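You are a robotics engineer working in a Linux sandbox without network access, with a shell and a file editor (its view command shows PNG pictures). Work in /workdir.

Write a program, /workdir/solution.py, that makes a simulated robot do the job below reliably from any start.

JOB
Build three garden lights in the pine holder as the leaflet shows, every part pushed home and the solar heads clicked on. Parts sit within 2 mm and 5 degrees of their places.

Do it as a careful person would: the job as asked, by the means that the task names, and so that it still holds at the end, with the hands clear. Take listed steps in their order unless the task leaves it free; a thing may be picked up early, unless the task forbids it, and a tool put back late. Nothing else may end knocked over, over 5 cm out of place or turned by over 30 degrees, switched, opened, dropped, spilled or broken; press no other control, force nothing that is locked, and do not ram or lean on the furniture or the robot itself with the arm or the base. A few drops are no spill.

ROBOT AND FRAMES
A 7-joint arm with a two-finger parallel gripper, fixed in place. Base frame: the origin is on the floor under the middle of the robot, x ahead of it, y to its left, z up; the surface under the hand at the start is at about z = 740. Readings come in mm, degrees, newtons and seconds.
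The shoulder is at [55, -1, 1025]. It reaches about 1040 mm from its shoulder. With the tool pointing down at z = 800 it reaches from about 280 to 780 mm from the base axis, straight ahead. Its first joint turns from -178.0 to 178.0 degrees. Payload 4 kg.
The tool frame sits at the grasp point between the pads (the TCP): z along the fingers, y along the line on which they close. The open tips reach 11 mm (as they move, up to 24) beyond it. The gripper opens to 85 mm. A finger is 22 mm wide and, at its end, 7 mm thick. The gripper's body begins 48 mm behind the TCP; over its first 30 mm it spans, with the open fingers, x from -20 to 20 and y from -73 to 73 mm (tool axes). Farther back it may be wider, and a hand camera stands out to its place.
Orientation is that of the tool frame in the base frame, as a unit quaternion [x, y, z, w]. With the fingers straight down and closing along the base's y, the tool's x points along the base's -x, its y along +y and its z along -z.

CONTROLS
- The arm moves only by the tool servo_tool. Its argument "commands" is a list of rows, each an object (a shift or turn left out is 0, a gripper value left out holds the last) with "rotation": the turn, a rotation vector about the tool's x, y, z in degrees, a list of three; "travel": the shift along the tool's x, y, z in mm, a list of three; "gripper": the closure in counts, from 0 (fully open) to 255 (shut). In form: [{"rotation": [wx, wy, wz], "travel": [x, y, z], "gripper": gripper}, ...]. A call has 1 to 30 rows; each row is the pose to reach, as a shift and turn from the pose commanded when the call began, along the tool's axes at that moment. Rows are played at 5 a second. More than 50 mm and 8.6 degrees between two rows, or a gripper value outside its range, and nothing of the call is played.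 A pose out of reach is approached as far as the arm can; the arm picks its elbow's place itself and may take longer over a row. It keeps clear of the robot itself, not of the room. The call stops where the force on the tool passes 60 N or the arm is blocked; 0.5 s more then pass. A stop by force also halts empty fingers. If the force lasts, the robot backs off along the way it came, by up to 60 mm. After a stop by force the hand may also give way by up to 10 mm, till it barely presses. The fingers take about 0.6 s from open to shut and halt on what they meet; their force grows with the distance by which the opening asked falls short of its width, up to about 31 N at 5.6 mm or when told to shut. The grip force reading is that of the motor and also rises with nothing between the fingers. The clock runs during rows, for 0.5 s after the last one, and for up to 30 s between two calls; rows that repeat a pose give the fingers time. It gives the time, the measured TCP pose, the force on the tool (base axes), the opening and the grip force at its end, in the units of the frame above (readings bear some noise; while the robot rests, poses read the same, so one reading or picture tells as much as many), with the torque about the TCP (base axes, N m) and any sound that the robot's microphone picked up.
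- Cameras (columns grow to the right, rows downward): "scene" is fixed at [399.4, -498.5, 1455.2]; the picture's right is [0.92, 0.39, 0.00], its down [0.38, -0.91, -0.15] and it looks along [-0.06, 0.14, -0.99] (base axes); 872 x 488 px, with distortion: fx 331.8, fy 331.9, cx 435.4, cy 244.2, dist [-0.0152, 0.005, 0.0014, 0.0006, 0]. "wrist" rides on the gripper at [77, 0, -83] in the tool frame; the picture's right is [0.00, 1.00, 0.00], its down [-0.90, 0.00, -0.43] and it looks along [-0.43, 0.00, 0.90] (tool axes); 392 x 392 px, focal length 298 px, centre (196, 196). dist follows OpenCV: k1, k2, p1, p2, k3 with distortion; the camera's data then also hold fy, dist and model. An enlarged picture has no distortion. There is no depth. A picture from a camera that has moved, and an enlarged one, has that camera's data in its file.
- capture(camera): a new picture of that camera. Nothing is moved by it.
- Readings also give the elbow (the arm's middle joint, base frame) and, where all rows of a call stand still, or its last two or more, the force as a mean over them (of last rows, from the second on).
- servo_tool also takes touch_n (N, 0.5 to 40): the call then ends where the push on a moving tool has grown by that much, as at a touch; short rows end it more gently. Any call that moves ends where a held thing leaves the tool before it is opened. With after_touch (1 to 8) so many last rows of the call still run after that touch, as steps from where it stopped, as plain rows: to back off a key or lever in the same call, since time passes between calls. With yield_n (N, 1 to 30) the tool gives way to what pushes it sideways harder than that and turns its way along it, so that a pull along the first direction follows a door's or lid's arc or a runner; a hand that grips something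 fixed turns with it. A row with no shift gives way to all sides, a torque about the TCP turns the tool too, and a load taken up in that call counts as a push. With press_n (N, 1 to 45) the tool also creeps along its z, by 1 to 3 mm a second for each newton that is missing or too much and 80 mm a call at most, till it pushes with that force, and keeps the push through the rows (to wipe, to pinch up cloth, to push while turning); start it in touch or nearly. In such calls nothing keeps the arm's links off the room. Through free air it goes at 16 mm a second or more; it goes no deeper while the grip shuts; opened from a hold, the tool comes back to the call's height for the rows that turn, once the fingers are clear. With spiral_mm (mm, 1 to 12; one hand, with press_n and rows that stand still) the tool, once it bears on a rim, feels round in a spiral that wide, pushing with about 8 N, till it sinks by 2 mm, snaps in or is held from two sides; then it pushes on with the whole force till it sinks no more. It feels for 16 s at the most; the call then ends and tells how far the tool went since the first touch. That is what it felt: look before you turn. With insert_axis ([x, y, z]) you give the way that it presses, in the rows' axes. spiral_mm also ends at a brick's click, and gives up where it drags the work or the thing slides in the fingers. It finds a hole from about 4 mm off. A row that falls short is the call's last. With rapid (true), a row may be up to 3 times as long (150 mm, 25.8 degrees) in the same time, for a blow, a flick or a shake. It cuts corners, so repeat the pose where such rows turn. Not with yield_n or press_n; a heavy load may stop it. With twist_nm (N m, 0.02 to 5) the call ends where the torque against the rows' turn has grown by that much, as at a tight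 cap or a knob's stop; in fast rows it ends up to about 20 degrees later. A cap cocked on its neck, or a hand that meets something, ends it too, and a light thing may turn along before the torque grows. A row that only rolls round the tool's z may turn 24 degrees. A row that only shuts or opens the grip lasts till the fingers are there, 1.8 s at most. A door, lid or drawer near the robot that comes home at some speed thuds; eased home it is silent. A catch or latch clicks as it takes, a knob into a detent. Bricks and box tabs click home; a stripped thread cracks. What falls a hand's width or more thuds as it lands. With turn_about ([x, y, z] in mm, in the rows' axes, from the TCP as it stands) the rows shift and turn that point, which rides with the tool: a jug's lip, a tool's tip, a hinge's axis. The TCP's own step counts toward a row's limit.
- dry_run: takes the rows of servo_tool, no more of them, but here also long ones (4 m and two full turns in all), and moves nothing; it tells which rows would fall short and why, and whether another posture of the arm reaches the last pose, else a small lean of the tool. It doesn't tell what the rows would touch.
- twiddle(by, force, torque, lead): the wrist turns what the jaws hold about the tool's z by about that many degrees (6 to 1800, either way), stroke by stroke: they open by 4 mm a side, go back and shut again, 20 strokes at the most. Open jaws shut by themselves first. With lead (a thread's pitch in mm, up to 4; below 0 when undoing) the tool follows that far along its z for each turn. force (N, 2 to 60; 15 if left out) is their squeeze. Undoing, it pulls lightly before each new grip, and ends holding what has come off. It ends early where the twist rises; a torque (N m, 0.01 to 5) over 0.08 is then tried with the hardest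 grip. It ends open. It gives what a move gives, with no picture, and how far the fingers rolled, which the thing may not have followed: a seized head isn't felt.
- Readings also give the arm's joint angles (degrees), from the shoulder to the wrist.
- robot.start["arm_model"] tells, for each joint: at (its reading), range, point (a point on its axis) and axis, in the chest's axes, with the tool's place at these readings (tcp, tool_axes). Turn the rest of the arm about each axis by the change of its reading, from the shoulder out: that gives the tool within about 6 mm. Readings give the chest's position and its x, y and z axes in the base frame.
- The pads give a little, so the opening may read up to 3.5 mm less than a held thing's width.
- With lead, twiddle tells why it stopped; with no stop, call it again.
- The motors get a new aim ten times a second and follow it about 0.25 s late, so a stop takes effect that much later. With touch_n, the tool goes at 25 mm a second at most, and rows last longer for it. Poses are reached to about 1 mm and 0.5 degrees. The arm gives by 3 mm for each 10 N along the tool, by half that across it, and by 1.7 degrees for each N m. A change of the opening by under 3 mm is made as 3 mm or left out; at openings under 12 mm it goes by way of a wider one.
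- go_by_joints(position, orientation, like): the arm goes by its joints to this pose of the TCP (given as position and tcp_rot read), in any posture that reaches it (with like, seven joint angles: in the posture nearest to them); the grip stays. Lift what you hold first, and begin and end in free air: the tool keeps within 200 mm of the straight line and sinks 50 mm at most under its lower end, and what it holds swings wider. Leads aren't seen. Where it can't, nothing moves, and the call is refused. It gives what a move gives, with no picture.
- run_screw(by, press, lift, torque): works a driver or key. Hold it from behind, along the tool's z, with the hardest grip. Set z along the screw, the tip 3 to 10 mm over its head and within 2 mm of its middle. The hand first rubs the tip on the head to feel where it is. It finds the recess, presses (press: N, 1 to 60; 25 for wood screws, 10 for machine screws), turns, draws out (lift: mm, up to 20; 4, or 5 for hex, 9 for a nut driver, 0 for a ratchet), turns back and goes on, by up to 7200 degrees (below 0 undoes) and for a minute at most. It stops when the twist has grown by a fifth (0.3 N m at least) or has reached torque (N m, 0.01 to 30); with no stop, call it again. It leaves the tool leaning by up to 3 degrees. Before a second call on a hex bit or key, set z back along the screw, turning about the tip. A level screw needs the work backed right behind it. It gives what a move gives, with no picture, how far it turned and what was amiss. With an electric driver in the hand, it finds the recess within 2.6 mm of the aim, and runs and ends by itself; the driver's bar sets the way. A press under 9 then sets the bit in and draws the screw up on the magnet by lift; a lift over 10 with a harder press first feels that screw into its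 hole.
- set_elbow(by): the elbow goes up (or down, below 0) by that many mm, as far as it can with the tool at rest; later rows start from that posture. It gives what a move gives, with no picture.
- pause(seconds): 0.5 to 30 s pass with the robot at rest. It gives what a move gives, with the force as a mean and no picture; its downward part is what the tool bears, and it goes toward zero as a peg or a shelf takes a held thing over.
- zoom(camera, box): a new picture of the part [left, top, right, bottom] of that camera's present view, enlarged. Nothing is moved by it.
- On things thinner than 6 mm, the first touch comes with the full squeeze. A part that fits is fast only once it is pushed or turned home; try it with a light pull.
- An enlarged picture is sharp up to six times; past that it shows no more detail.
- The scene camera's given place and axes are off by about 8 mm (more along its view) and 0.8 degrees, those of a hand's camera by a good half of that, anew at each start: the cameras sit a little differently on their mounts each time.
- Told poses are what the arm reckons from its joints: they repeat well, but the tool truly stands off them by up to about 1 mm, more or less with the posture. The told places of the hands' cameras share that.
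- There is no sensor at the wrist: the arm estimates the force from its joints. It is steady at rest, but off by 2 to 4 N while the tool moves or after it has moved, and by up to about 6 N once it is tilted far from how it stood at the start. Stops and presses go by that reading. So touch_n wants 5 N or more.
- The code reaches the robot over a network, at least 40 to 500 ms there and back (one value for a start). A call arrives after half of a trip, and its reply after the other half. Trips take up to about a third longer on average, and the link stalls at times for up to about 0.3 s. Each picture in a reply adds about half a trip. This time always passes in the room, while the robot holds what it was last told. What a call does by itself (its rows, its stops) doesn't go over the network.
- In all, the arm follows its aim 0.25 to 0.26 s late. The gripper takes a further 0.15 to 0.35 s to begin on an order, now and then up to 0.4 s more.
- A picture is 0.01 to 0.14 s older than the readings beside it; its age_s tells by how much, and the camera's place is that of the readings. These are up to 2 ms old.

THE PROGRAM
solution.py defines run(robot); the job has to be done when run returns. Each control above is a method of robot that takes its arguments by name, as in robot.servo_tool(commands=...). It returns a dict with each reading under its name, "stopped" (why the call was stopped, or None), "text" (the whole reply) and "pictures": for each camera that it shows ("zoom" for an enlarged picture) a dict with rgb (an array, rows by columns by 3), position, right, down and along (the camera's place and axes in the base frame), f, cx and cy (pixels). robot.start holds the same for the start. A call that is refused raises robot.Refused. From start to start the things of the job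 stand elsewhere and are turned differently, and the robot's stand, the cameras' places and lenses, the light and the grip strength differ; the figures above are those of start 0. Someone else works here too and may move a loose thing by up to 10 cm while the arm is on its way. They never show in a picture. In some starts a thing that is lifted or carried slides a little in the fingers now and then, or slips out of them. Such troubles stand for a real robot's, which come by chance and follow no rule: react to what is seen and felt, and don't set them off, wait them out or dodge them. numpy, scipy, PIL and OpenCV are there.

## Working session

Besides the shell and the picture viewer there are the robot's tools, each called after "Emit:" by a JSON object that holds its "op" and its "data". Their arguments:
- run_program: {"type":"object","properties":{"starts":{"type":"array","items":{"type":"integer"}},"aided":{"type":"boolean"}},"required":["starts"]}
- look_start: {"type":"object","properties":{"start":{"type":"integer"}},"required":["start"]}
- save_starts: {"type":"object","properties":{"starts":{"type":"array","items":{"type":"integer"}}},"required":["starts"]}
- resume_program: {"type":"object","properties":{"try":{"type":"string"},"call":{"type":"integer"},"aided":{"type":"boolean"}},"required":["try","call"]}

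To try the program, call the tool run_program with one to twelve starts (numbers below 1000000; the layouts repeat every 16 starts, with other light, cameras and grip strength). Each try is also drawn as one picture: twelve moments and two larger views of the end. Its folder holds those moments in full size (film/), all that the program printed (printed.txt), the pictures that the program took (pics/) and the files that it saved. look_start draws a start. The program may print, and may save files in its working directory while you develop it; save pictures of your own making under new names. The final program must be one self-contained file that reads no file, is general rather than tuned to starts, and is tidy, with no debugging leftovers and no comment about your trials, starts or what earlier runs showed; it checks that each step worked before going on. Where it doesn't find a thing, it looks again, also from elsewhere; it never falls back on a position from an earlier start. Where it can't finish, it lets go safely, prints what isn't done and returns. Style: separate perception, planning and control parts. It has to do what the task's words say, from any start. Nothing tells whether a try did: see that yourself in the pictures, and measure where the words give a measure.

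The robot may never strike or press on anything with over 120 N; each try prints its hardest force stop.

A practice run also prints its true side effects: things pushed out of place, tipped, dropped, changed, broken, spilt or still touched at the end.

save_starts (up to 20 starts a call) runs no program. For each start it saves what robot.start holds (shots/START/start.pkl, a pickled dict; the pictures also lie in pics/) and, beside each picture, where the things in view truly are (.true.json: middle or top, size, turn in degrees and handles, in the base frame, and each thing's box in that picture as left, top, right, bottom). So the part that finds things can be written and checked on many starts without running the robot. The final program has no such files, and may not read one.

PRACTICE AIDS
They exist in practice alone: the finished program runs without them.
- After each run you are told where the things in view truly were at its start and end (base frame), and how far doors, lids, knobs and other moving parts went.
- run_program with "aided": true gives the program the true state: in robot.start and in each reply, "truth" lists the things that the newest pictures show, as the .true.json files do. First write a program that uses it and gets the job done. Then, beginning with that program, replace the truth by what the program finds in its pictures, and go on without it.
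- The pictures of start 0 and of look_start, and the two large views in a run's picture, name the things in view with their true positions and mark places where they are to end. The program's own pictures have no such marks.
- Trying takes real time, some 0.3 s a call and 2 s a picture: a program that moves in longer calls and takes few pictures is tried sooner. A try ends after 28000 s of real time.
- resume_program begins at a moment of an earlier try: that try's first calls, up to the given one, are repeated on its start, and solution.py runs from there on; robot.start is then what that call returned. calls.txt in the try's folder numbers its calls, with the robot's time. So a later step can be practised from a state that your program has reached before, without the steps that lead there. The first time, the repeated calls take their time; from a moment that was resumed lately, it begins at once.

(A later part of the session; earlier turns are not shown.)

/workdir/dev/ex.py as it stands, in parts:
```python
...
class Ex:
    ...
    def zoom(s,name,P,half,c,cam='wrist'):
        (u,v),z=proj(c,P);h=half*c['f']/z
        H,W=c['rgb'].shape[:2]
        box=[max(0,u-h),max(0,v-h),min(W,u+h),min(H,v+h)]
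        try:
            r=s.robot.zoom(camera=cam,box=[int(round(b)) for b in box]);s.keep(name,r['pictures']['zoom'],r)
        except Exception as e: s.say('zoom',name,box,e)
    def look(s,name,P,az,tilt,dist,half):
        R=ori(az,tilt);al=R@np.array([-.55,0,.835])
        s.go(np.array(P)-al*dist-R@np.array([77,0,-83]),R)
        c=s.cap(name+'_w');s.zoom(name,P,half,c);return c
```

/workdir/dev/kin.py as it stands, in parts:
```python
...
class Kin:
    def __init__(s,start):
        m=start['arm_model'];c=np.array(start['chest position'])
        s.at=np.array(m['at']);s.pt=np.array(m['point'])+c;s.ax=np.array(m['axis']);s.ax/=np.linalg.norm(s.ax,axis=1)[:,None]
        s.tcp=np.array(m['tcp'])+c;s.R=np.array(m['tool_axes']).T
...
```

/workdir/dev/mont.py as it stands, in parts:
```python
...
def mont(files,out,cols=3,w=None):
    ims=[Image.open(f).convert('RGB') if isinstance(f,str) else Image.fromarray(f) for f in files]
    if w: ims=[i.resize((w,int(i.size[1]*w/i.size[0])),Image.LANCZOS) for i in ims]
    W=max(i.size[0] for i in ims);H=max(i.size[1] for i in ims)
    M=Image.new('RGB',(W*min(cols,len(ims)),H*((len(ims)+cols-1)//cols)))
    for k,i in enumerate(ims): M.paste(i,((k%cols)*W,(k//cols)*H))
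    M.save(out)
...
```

View /tmp/m.png

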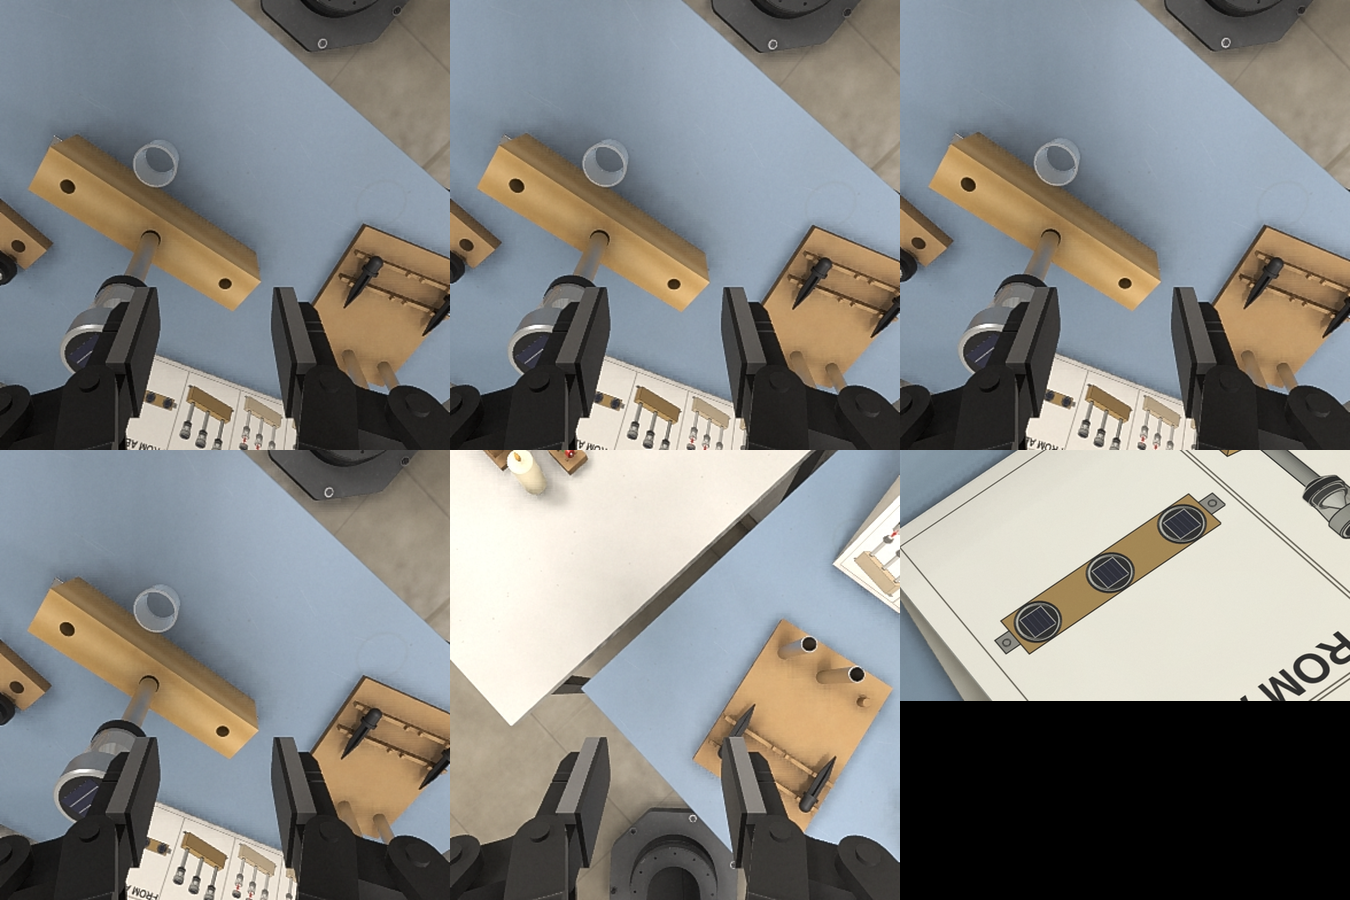

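```bash
cd /workdir
mkdir -p dev/src; cat > dev/src/a_geometry.py <<'E'
"""Build three solar garden lights in the pine holder, step by step as the leaflet shows.

Lengths are in mm, angles in degrees and forces in newtons. Places are in the base frame
unless a name or a docstring says otherwise.
"""
from dataclasses import dataclass, replace
from functools import lru_cache
from itertools import combinations, product
from math import acos, atan2, cos, degrees, hypot, radians, sin, sqrt

import cv2
import numpy as np
from numpy.linalg import norm
from scipy import ndimage
from scipy.optimize import least_squares
from scipy.spatial.transform import Rotation

# ======================================================================================
# Geometry: frames, the parts and the hand
# ======================================================================================

X, Y, UP = np.eye(3)
TABLE_Z = 740.0
HOLDER_SIZE = (290.0, 60.0, 75.0)
HOLDER_TOP = TABLE_Z + HOLDER_SIZE[2]
HOLE_PITCH = 110.0
FULL_OPENING = 85.3
PAD_HALF_WIDTH = 11.0
CAMERA_IN_TOOL = np.array([77.0, 0.0, -83.0])
CAMERA_AXIS_IN_TOOL = np.array([-0.43, 0.0, 0.903])


def unit(vector):
    return vector / np.maximum(norm(vector, axis=-1, keepdims=True), 1e-12)


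def wrap(angle, period=360.0):
    return (angle + period / 2) % period - period / 2


def heading(angle):
    return np.array([cos(radians(angle)), sin(radians(angle)), 0.0])


def bearing(vector):
    return degrees(atan2(vector[1], vector[0]))


def angle_between(a, b):
    return degrees(atan2(norm(np.cross(a, b)), a @ b))


def rot_z(angle):
    c, s = cos(radians(angle)), sin(radians(angle))
    return np.array([[c, -s, 0.0], [s, c, 0.0], [0.0, 0.0, 1.0]])


def rot_y(angle):
    c, s = cos(radians(angle)), sin(radians(angle))
    return np.array([[c, 0.0, s], [0.0, 1.0, 0.0], [-s, 0.0, c]])


def rotation(vector):
    return cv2.Rodrigues(np.radians(np.asarray(vector, float)))[0]


def rotation_vector(matrix):
    return Rotation.from_matrix(matrix).as_rotvec(degrees=True)


def frame_along(axis):
    """An orthonormal frame whose z is the axis and whose y is level."""
    y = np.cross(UP, axis)
    y = unit(y) if norm(y) > 1e-6 else Y
    return np.column_stack([np.cross(y, axis), y, axis])


def tool_axes(yaw, lean=0.0):
    """Fingers down with the camera's side towards yaw, then leant that way by lean."""
    return rot_z(yaw) @ np.diag([1.0, -1.0, -1.0]) @ rot_y(lean)


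@dataclass(frozen=True, eq=False)
class Pose:
    p: np.ndarray
    R: np.ndarray

    def moved(self, shift):
        return Pose(self.p + shift, self.R)

    def apply(self, points):
        return points @ self.R.T + self.p

    def inverse(self):
        return Pose(-self.p @ self.R, self.R.T)

    def step_to(self, other):
        """The shift and the turn to another pose, along this pose's axes."""
        return (other.p - self.p) @ self.R, rotation_vector(self.R.T @ other.R)

    def towards(self, other, share):
        shift, turn = self.step_to(other)
        return Pose(self.apply(share * shift), self.R @ rotation(share * turn))

    def is_near(self, other, distance, angle):
        shift, turn = self.step_to(other)
        return norm(shift) <= distance and norm(turn) <= angle


def subdivide(poses, distance, angle):
    """The path through the poses in steps no longer than given, without its first pose."""
    path = []
    for a, b in zip(poses, poses[1:]):
        shift, turn = a.step_to(b)
        count = int(max(norm(shift) / distance, norm(turn) / angle)) + 1
        path += [a.towards(b, (i + 1) / count) for i in range(count)]
    return path


@dataclass(frozen=True, eq=False)
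class Shape:
    """A round part. Heights run up from its foot as it stands in the finished light.

    An edge's contrast is 1 if it is brighter outside, -1 if inside and 0 if either may be.
    """
    name: str
    profile: tuple          # (radius, height, contrast or None for an edge too faint to use)
    rims: tuple = ()        # (radius, height, contrast) of circles on the end faces
    clear: bool = False
    grip_height: float = 0.0
    grip_width: float = 0.0
    seat: float = 0.0       # height of the foot over the holder's top, when home
    overlap: float = 0.0    # travel from meeting the part beneath to home
    tight: float = 0.0      # the last stretch of that travel, which needs a push

    @property
    def length(self):
        return self.profile[-1][1]

    @property
    def radius(self):
        return max(point[0] for point in self.profile)


def dome(radius, height, sign):
    """The profile of a dark half ball, upwards; it bulges up if sign is 1, down if -1."""
    angles = sorted(sign * radians(angle) for angle in (0, 20, 40, 60, 80, 89))
    return tuple((radius * cos(a), height + radius * sin(a), 1) for a in angles)


HOLE = Shape("hole", ((9.0, -1.0, None), (9.0, 0.0, None)), rims=((9.0, 0.0, 1),))
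SPIKE = Shape(
    "ground spike",
    ((0.8, 0, 1), (8, 32, 1), (8, 68, 1), (11.5, 68, 1), (11.5, 73, 1), (9, 73, 1))
    + dome(9, 86, 1),
    grip_height=70.5, grip_width=23.0, seat=-68.0, overlap=68.0)
STEM = Shape(
    "steel stem", ((11, 0, 0), (11, 100, 0)),
    rims=((10, 0, 1), (11, 0, 0), (10, 100, 1), (11, 100, 0)),
    grip_height=86.0, grip_width=22.0, seat=5.0, overlap=22.0, tight=10.0)
REFLECTOR = Shape(
    "reflector base",
    dome(9, 9, -1) + ((9, 22, 1), (11, 22, 1), (24, 31, 1), (24, 43, 1), (19.5, 43, 1),
                      (19.5, 53, 1), (15, 53, 0), (1, 74, 0)),
    grip_height=37.0, grip_width=48.0, seat=83.0, overlap=22.0, tight=10.0)
LENS = Shape(
    "ribbed lens", ((22.2, 0, 0), (22.2, 10, 0), (26, 38, 0), (26, 43.5, 0), (25, 45, None)),
    rims=((22.7, 45, 0), (26, 43.5, 0)), clear=True,
    grip_height=38.0, grip_width=52.0, seat=126.0, overlap=10.0, tight=5.0)
HEAD = Shape(
    "solar head", ((29.5, 0, 0), (29.5, 18, 0), (28, 20, 0)), rims=((25, 20, 1),),
    grip_height=11.0, grip_width=59.0, seat=165.0, overlap=6.0, tight=1.2)
STEPS = (SPIKE, STEM, REFLECTOR, LENS, HEAD)


@dataclass(frozen=True, eq=False)
class Part:
    shape: Shape
    foot: np.ndarray
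    axis: np.ndarray

    def at(self, height):
        return self.foot + height * self.axis

    @property
    def middle(self):
        return self.at(self.shape.length / 2)

    @property
    def top(self):
        return self.at(self.shape.length)

    def moved(self, shift):
        return replace(self, foot=self.foot + shift)

    def carried_by(self, pose):
        return Part(self.shape, pose.apply(self.foot), pose.R @ self.axis)

    def rings(self, count=12):
        """Points round each circle of the profile, as an array [circle, point, xyz]."""
        spokes = np.array([heading(360 * i / count) for i in range(count)])
        spokes = spokes @ frame_along(self.axis).T
        return np.array([self.at(h) + r * spokes for r, h, _ in self.shape.profile])


@dataclass(frozen=True, eq=False)
class Box:
    pose: Pose
    half: np.ndarray

    def corners(self):
        return self.pose.apply(np.array(list(product((-1, 1), repeat=3))) * self.half)


def tip_reach(opening):
    """How far the fingertips stand beyond the TCP at an opening."""
    return min(24.0, sqrt(57.15 ** 2 - (opening / 2 - 5) ** 2) - 32.3)


@lru_cache(maxsize=None)
def hand_spheres(opening):
    """Rows of x, y, z, radius in the tool frame that cover the hand up to the wrist."""
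    gap, tip = opening / 2, tip_reach(opening)
    side = [(x, gap + share * thickness, tip - back, 0)
            for back, thickness in ((0, 7), (13, 9), (26, 12), (38, 15))
            for x in (-PAD_HALF_WIDTH, 0, PAD_HALF_WIDTH) for share in (0, 1)]
    for x in (-7, 7):
        side += [(x, gap + 14, tip - 50, 13), (x, gap / 2 + 38, tip / 2 - 52, 13),
                 (x, 54 + gap / 7, -62, 14), (x, 28, -60, 14)]
    side += [(0, 22, -88, 30), (52, 6, -108, 14), (70, 10, -98, 16), (86, 10, -90, 16),
             (-44, 8, -90, 15), (-44, 8, -108, 15), (54, 12, -160, 20), (54, 32, -160, 20)]
    middle = [(0, 0, -72, 24)] + [(0, 0, -z, 40) for z in range(100, 200, 25)]
    middle += [(0, 0, -z, 48) for z in range(205, 320, 35)]
    return np.array(side + [(x, -y, z, r) for x, y, z, r in side] + middle, float)

E
cat > dev/src/c_planning.py <<'E'

# ======================================================================================
# Planning: reach, clearance, routes and grasps
# ======================================================================================

class Kinematics:
    """The arm with its elbow up, which leaves six joints and a closed solution."""
    FLIP = np.diag([-1.0, -1.0, 1.0])
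    SPARE = np.array([5.0, 5.0, 0.0, 3.0, 5.0, 5.0, 12.0])

    def __init__(self, start):
        model = start["arm_model"]
        points = np.array(model["point"])
        self.shoulder = np.array([*points[0, :2], points[1, 2]]) + start["chest position"]
        self.upper = norm(points[3] - points[1])
        self.fore = norm(points[5] - points[3])
        self.hand = norm(model["tcp"] - points[5])
        self.limits = np.array(model["range"])[:, 1] - self.SPARE
        self.longest = self.upper + self.fore - 7.0

    def wrist(self, pose):
        return pose.p - self.hand * pose.R[:, 2]

    def elbow(self, joints):
        return self.shoulder + rot_z(joints[0]) @ rot_y(joints[1]) @ UP * self.upper

    def forward(self, joints):
        forearm = rot_z(joints[0]) @ rot_y(joints[1] + joints[3])
        axes = forearm @ rot_z(-joints[4]) @ rot_y(joints[5]) @ rot_z(-joints[6]) @ self.FLIP
        return Pose(self.elbow(joints) + self.fore * forearm[:, 2] + self.hand * axes[:, 2], axes)

    def nearest_joints(self, pose):
        """Joint angles for a pose, whether or not they lie within the joints' ranges."""
        arm = self.wrist(pose) - self.shoulder
        cosine = (arm @ arm - self.upper ** 2 - self.fore ** 2) / (2 * self.upper * self.fore)
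        bend = acos(min(1.0, max(-1.0, cosine)))
        pitch = (atan2(hypot(arm[0], arm[1]), arm[2])
                 - atan2(self.fore * sin(bend), self.upper + self.fore * cos(bend)))
        rest = (rot_z(bearing(arm)) @ rot_y(degrees(pitch + bend))).T @ pose.R @ self.FLIP
        roll = wrap(bearing(rest[:, 2]), 180.0)
        rest = rot_z(-roll) @ rest
        nod = degrees(atan2(rest[0, 2], rest[2, 2]))
        spin = bearing((rot_y(-nod) @ rest)[:, 0])
        return np.array([bearing(arm), degrees(pitch), 0.0, degrees(bend), -roll, nod, -spin])

    def joints(self, pose):
        """Joint angles for a pose, or None if it is out of reach."""
        if norm(self.wrist(pose) - self.shoulder) > self.longest + 0.5:
            return None
        joints = self.nearest_joints(pose)
        return joints if np.all(np.abs(joints) <= self.limits) else None

    def drawn_in(self, pose):
        """The pose, shifted level towards the shoulder if it lies too far out."""
        arm = self.wrist(pose) - self.shoulder
        excess = hypot(arm[0], arm[1]) - sqrt(max(self.longest ** 2 - arm[2] ** 2, 0.0))
        return pose.moved(-max(excess, 0.0) * heading(bearing(arm)))

    def forearm_spheres(self, pose):
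        wrist, elbow = self.wrist(pose), self.elbow(self.nearest_joints(pose))
        return np.column_stack([np.linspace(wrist, elbow, 8), np.full(8, 46.0)])


class Obstacles:
    """The table with the boxes and round parts on it, for telling clearances."""

    def __init__(self, boxes, parts):
        self.boxes = list(boxes)
        self.middles = np.array([part.middle for part in parts]).reshape(-1, 3)
        self.axes = np.array([part.axis for part in parts]).reshape(-1, 3)
        self.radii = np.array([part.shape.radius for part in parts])
        self.halves = np.array([part.shape.length / 2 for part in parts])

    def clearance(self, spheres):
        """The least gap between the spheres and the things on the table."""
        points, gaps = spheres[:, :3], np.full(len(spheres), 500.0)
        for box in self.boxes:
            beyond = np.abs((points - box.pose.p) @ box.pose.R) - box.half
            gaps = np.minimum(gaps, self._distance(beyond))
        if len(self.radii):
            offsets = points[:, None] - self.middles
            along = np.einsum("ijk,jk->ij", offsets, self.axes)
            across = np.sqrt(np.abs(np.einsum("ijk,ijk->ij", offsets, offsets) - along ** 2))
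            beyond = np.stack([across - self.radii, np.abs(along) - self.halves], axis=-1)
            gaps = np.minimum(gaps, self._distance(beyond).min(axis=1))
        return float((gaps - spheres[:, 3]).min())

    @staticmethod
    def _distance(beyond):
        return norm(np.maximum(beyond, 0.0), axis=-1) + np.minimum(beyond.max(axis=-1), 0.0)


class Body:
    """What moves with the tool: the hand at an opening and the part that it holds."""

    def __init__(self, kinematics, opening, held=None):
        self.kinematics = kinematics
        self.spheres = hand_spheres(round(opening))
        if held is not None:
            ends = held.rings(10)
            skin = np.concatenate([ends, (ends[1:] + ends[:-1]) / 2]).reshape(-1, 3)
            self.spheres = np.vstack([self.spheres, np.column_stack([skin, np.ones(len(skin))])])

    def clearance(self, pose, obstacles):
        """The least gap to anything. The table's height is sure, so its gap counts more."""
        spheres = np.column_stack([pose.apply(self.spheres[:, :3]), self.spheres[:, 3]])
        spheres = np.vstack([spheres, self.kinematics.forearm_spheres(pose)])
        over_table = spheres[:, 2] - spheres[:, 3] - TABLE_Z
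        over_table *= np.where(spheres[:, 3] > 1, 1.0, 10.0)
        return min(obstacles.clearance(spheres), over_table.min())


def plan_route(start, goal, body, obstacles):
    """The lowest clear way up, across and down to the goal, as poses; None if there is none."""
    kinematics = body.kinematics
    ends = min(body.clearance(start, obstacles), body.clearance(goal, obstacles))
    best, best_gap = None, min(ends, 5.0) - 2.0
    for height in np.arange(min(start.p[2], goal.p[2]), max(start.p[2], goal.p[2], 1160) + 1, 35):
        rise, fall = ([kinematics.drawn_in(end.moved(lift * UP))
                       for lift in np.linspace(0, height - end.p[2], 6)[1:] if lift > 0]
                      for end in (start, goal))
        rise, fall = [start] + rise, fall[::-1] + [goal]
        first, last = kinematics.nearest_joints(rise[-1]), kinematics.nearest_joints(fall[0])
        count = int(np.abs(last - first).max() / 6) + 2
        across = [kinematics.forward(joints) for joints in np.linspace(first, last, count)[1:-1]]
        route = rise + across + fall
        gap = min(body.clearance(pose, obstacles) for pose in subdivide(route, 25, 8))
        if gap >= min(ends, 25.0) - 2.0:
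            return route[1:]
        if gap > best_gap:
            best, best_gap = route[1:], gap
    return best

E
cat > dev/src/d_control.py <<'E'

# ======================================================================================
# Control: the arm and the gripper
# ======================================================================================

class Setback(Exception):
    """A step did not work out. It may be tried again after a new look."""


class Arm:
    """Plays poses as servo rows and keeps track of the pose that was last commanded."""
    MOST_ROWS = 30

    def __init__(self, robot):
        self.robot = robot
        self.reading = robot.start
        self.commanded = self.pose
        self.sounds = []

    @property
    def pose(self):
        return Pose(np.array(self.reading["position"], float),
                    Rotation.from_quat(self.reading["tcp_rot"]).as_matrix())

    @property
    def joints(self):
        return np.array(self.reading["joint angles"], float)

    @property
    def opening(self):
        return self.reading["opening"]

    @property
    def force(self):
        return np.array(self.reading.get("mean force", self.reading["ft_force"]), float)

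    def _note(self, reading, aim):
        """Take in a reply. Tells whether the call ran to its end."""
        self.reading = reading
        if reading.get("heard"):
            self.sounds.append(str(reading["heard"]))
        whole = not reading["stopped"] and "out of reach" not in reading["text"]
        self.commanded = aim if whole else self.pose
        return whole

    def play(self, poses, closure=None, **options):
        """One servo call with a row for each pose. Tells whether it ran to its end."""
        rows = []
        for pose in poses:
            shift, turn = self.commanded.step_to(pose)
            rows.append({"travel": shift.tolist(), "rotation": turn.tolist()})
            if closure is not None:
                rows[-1]["gripper"] = closure
        return self._note(self.robot.servo_tool(commands=rows, **options), poses[-1])

    def follow(self, route, step=35.0, **options):
        """Go along a route through free air, easing in and out."""
        route = [self.commanded] + list(route)
        lengths = [max(norm(shift) / step, norm(turn) / 7.0, 1e-6)
                   for shift, turn in (a.step_to(b) for a, b in zip(route, route[1:]))]
        marks = np.concatenate([[0.0], np.cumsum(lengths)])
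        count = int(marks[-1]) + 3
        pace = np.minimum(np.minimum(np.arange(count), np.arange(count)[::-1]) + 1, 3)
        places = np.interp(np.cumsum(pace) / pace.sum() * marks[-1], marks, range(len(route)))
        poses = [route[int(at)].towards(route[int(at) + 1], at % 1) for at in places[:-1]]
        poses += [route[-1]] * 2
        for first in range(0, len(poses), self.MOST_ROWS):
            if not self.play(poses[first:first + self.MOST_ROWS], **options):
                return False
        self.commanded = self.commanded.towards(self.pose, 0.5)
        return True

    def swing(self, pose, joints):
        """Go to a pose by the joints, into the given posture."""
        return self._note(self.robot.go_by_joints(
            position=pose.p.tolist(), orientation=Rotation.from_matrix(pose.R).as_quat().tolist(),
            like=joints.tolist()), pose)

    def raise_elbow(self):
        self._note(self.robot.set_elbow(by=300), self.commanded)

    def settle(self, seconds=0.5):
        self._note(self.robot.pause(seconds=seconds), self.commanded)

    def set_opening(self, opening):
        closure = round(255 * (1 - min(opening / FULL_OPENING, 1.0)))
        self.play([self.commanded] * 2, closure=closure)

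E
cat > dev/build.sh <<'E'
cd /workdir/dev; cat src/*.py > core.py; python3 -c "import core"
E
cat > dev/rec.py <<'E'
"""dev proxy: logs calls, keeps pictures with truth"""
import pickle,time,numpy as np,cv2
class Rec:
    def __init__(s,robot):
        s.r=robot;s.start=robot.start;s.Refused=robot.Refused;s.f=open('log.txt','w');s.n=0;s.last=robot.start;s.pf=open('pics.pkl','wb');s.t0=time.time();s.truth=robot.start.get('truth');s.tag=''
    def say(s,*a): print(*a,file=s.f,flush=True)
    def __getattr__(s,name):
        def call(**k):
            s.n+=1
            kk={a:(len(b) if a=='commands' else np.round(b,2).tolist() if isinstance(b,(list,float)) else b) for a,b in k.items()}
            try: r=getattr(s.r,name)(**k)
            except s.r.Refused as e: s.say(f'#{s.n}',name,kk,'REFUSED',e);raise
            if 'position' in r:
                s.last=r
                ex={a:b for a,b in r.items() if a not in('text','truth','pictures','elbow','chest position','chest axes',"joints allow a turn about the tool's z of",'time_s','position','tcp_rot','ft_force','mean force','moment','opening','gripper_force','joint angles','stopped') and not a.startswith('stopped in')}
                s.say(f'#{s.n}',name[:6],*[f'{a[:5]}={b}' for a,b in kk.items() if a not in('position','orientation','like')],'t',r['time_s'],r['position'],'F',r['ft_force'],'o',r['opening'],'g',r['gripper_force'],'q',[int(round(x)) for x in r['joint angles']],(r['stopped'] or '')[:60],ex or '')
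            for cam,c in r.get('pictures',{}).items():
                s.truth=r.get('truth')
                d=dict(c);d['rgb']=cv2.imencode('.png',c['rgb'])[1];d.update(n=s.n,cam=cam,tag=s.tag,truth=r.get('truth'),read={a:s.last[a] for a in('position','tcp_rot','opening','joint angles')})
                pickle.dump(d,s.pf);s.pf.flush()
            return r
        return call
def load(run):
    L=[]
    with open(f'/workdir/runs/{run}/pics.pkl','rb') as f:
        while True:
            try: d=pickle.load(f)
            except EOFError: return L
            d['rgb']=cv2.imdecode(d['rgb'],1);L.append(d)
E
bash dev/build.sh; cat > solution.py <<'E'
import sys; sys.path.insert(0,'/workdir/dev')
from core import *
from rec import Rec
def back(c,uv,z):
    R=np.array([c['right'],c['down'],c['along']]).T
    d=np.c_[(uv+.5-[c['cx'],c['cy']])/c['f'],np.ones(len(uv))]@R.T
    return c['position']+d*((z-c['position'][2])/d[:,2:])
def run(robot):
    robot=Rec(robot);K=Kinematics(robot.start);arm=Arm(robot)
    c=robot.start['pictures']['scene'];im=cv2.blur(c['rgb'].astype(np.float32),(5,5))+8
    v,u=np.nonzero((np.log(im[...,2]/im[...,0])>.15)&(np.log(im[...,2]/im[...,0])<.6))
    P=back(c,np.c_[u,v],740)-K.shoulder;P=P[np.hypot(P[:,0],P[:,1])<900]
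    lo,hi=np.percentile(np.degrees(np.arctan2(P[:,1],P[:,0])),[.5,99.5]);robot.say(lo,hi)
    def sp(az,r=560,z=1170,l=28): return Pose(np.r_[(K.shoulder+r*heading(az))[:2],z],tool_axes(az,l))
    az0=bearing(arm.pose.p-K.shoulder);h=sp(az0,450,1120,10)
    arm.swing(h,K.joints(h))
    O=Obstacles([],[]);B=Body(K,85)
    def go(p):
        arm.follow(plan_route(arm.pose,p,B,O));arm.settle()
    H=[]
    for az in np.linspace(lo+12,hi-12,5):
        go(sp(az));robot.tag='survey';c=robot.capture(camera='wrist')['pictures']['wrist']
        im=c['rgb'].astype(float)+8;wood=(np.log(im[...,2]/im[...,0])<-.35)&(im[...,0]>130)
        lab,n=ndimage.label(ndimage.binary_fill_holes(wood)&~wood)
        H+=[back(c,np.array([ndimage.center_of_mass(lab==k)[::-1]]),815)[0] for k in range(1,n+1) if 60<(lab==k).sum()<200]
        robot.tag='tile'
        for b in ([0,0,196,196],[196,0,392,196],[0,196,196,392],[196,196,392,392]): robot.zoom(camera='wrist',box=b)
    T=[(abs(norm(a-b)-220)+norm((a+b)/2-m),a,b) for a,b in combinations(H,2) for m in H]
    e,a,b=min(T,key=lambda t:t[0]);m=(a+b)/2;robot.say('holder',e,m,bearing(a-b))
    az=bearing(m-K.shoulder);robot.tag='cal'
    for yaw,lean,d in ((-150,-10,300),(-90,0,260),(-45,15,380),(0,25,260),(0,0,300),(45,15,380),(90,0,260),(150,-10,300)):
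        R=tool_axes(az+yaw,lean);p=Pose(m-R@(CAMERA_IN_TOOL+d*CAMERA_AXIS_IN_TOOL),R)
        if K.joints(p) is None: robot.say('no',yaw);continue
        go(p);robot.capture(camera='wrist')
    arm.raise_elbow()
E
```

```text
(no output)
```

Emit:
{"op": "run_program", "data": {"starts": [3], "aided": true}}

```text
start 3: the program ran to its end; ended at 69 s after 61 calls; force stops 0; side effects: none; picture: runs/008_start3/film.png
truly, at the start (base frame, mm): ground spike middle [665.0, -54.0, 773.0], turned -130.0 degrees; steel stem middle [773.0, -144.0, 802.0], turned -130.0 degrees; reflector base middle [306.0, -324.0, 777.0], turned -127.0 degrees; ribbed lens middle [271.0, -460.0, 762.0], turned -127.0 degrees; ground spike middle [620.0, -108.0, 773.0], turned -130.0 degrees; steel stem middle [728.0, -198.0, 802.0], turned -130.0 degrees; reflector base middle [296.0, -784.0, 777.0], turned 73.0 degrees; ribbed lens middle [178.0, -431.0, 762.0], turned -133.0 degrees; ground spike middle [576.0, -162.0, 773.0], turned -130.0 degrees; steel stem middle [684.0, -252.0, 802.0], turned -130.0 degrees; reflector base middle [244.0, -570.0, 777.0], turned 133.0 degrees; ribbed lens middle [113.0, -608.0, 762.0], turned 13.0 degrees; solar head middle [549.0, -541.0, 750.0], turned 11.0 degrees; solar head middle [454.0, -589.0, 750.0], turned -29.0 degrees; solar head middle [62.0, -703.0, 750.0], turned 170.0 degrees; parts board middle [663.0, -143.0, 756.0], turned -130.0 degrees
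truly, at the end (base frame, mm): steel stem middle [773.0, -144.0, 802.0], turned -130.0 degrees; reflector base middle [306.0, -324.0, 777.0], turned -127.0 degrees; ribbed lens middle [271.0, -460.0, 762.0], turned -127.0 degrees; steel stem middle [728.0, -198.0, 802.0], turned -130.0 degrees; reflector base middle [296.0, -784.0, 777.0], turned 73.0 degrees; ribbed lens middle [178.0, -431.0, 762.0], turned -133.0 degrees; ground spike middle [576.0, -162.0, 773.0], turned -130.0 degrees; steel stem middle [684.0, -252.0, 802.0], turned -130.0 degrees; reflector base middle [244.0, -570.0, 777.0], turned 133.0 degrees; ribbed lens middle [113.0, -608.0, 762.0], turned 13.0 degrees; solar head middle [549.0, -541.0, 750.0], turned 11.0 degrees; solar head middle [454.0, -589.0, 750.0], turned -29.0 degrees; solar head middle [62.0, -703.0, 750.0], turned 170.0 degrees; parts board middle [663.0, -143.0, 756.0], turned -130.0 degrees; leaflet middle [789.0, -391.0, 873.0], turned -131.0 degrees
```

```bash
cd /workdir/dev; grep -v servo_ ../runs/008_start3/log.txt | cut -c1-200; python3 -c "
from rec import *;from mont import mont
L=load('008_start3')
print({t['name']:t for d in L for t in d['truth'] if t['name'][:4] in('leaf','dish','pine')}, set(t['name'] for d in L for t in d['truth']))
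mont([d['rgb'] for d in L if d['tag']!='tile'][:12],'/tmp/m.png',4)"
```

```text
-95.11436131602937 -5.223045972051744
#1 go_by_ t 7.5 [509.5, -28.2, 1120.2] F [-1.9, 0.1, 0.4] o 85.3 g 0.0 q [-4, 11, 0, 81, 0, 78, 0]  
#3 pause secon=0.5 t 14.0 [127.3, -555.9, 1170.6] F [0.6, 0.0, -0.8] o 85.3 g 0.1 q [-58, 15, 35, 75, -13, 65, 10]  
#10 pause secon=0.5 t 18.4 [282.4, -514.1, 1170.0] F [-1.6, -0.4, -0.1] o 85.3 g 0.2 q [-46, 14, 28, 75, -10, 64, 8]  
#17 pause secon=0.5 t 22.7 [418.1, -430.0, 1170.3] F [-0.3, -1.3, -1.0] o 85.3 g 0.0 q [-34, 14, 22, 75, -8, 64, 6]  
#24 pause secon=0.5 t 27.1 [525.9, -311.0, 1170.6] F [-1.1, -1.5, -1.5] o 85.3 g 0.0 q [-23, 14, 15, 75, -6, 64, 4]  
#31 pause secon=0.5 t 31.4 [594.8, -166.1, 1170.0] F [-1.3, -2.2, -0.5] o 85.3 g 0.1 q [-12, 14, 8, 75, -3, 64, 2]  
holder 0.5604447093784366 [ 428.1061078  -425.41283889  815.        ] -134.5193108780539
#38 pause secon=0.5 t 40.2 [349.3, -397.6, 990.3] F [0.9, -0.5, 0.1] o 85.3 g 0.1 q [-27, 26, 46, 92, -29, 66, -119]  
#41 pause secon=0.5 t 44.5 [402.0, -447.5, 966.9] F [0.1, 0.8, 0.6] o 85.3 g 0.1 q [-37, 40, 32, 68, -20, 78, -73]  
#44 pause secon=0.5 t 48.5 [426.7, -441.0, 1088.3] F [0.1, -0.2, -1.5] o 85.3 g 0.0 q [-30, 30, 27, 63, -4, 79, -41]  
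#47 pause secon=0.5 t 52.5 [406.6, -400.5, 967.3] F [0.8, -0.7, -0.7] o 85.3 g 0.1 q [-41, 19, 11, 105, -8, 31, 7]  
#50 pause secon=0.5 t 56.0 [461.8, -465.1, 1002.4] F [-1.0, 0.6, -0.4] o 85.3 g 0.1 q [-45, 45, 12, 46, -8, 89, 4]  
#53 pause secon=0.5 t 59.9 [444.3, -426.8, 1088.1] F [0.3, -0.4, -0.8] o 85.3 g 0.0 q [-55, 29, -2, 62, -11, 80, 51]  
#56 pause secon=0.5 t 63.9 [454.3, -402.8, 966.9] F [-0.2, 0.5, 1.1] o 85.3 g 0.1 q [-49, 39, -7, 66, 5, 76, 84]  
#59 pause secon=0.5 t 68.2 [412.7, -343.0, 991.1] F [0.2, 0.1, -0.1] o 85.3 g 0.0 q [-55, 24, -20, 90, 17, 62, 130]  
#61 set_el by=300 t 69.3 [412.7, -343.0, 991.2] F [0.4, 0.1, -0.2] o 85.3 g 0.0 q [-55, 24, -20, 90, 17, 62, 130]  {'out of reach, approached as far as the arm can': 'row 1'}
{'leaflet': {'name': 'leaflet', 'centre': [789.0, -391.0, 873.0], 'size': [420.0, 193.0, 265.0], 'yaw': -131.0, 'tilt': 0, 'foot_top_z': [740.0, 1005.0]}, 'dish block': {'name': 'dish block', 'centre': [233.0, -686.0, 751.0], 'size': [230.0, 50.0, 22.0], 'yaw': -135.0, 'tilt': 0, 'foot_top_z': [740.0, 762.0]}} {'parts board', 'reflector base', 'leaflet', 'steel stem', 'ribbed lens', 'solar head', 'ground spike', 'dish block'}
```

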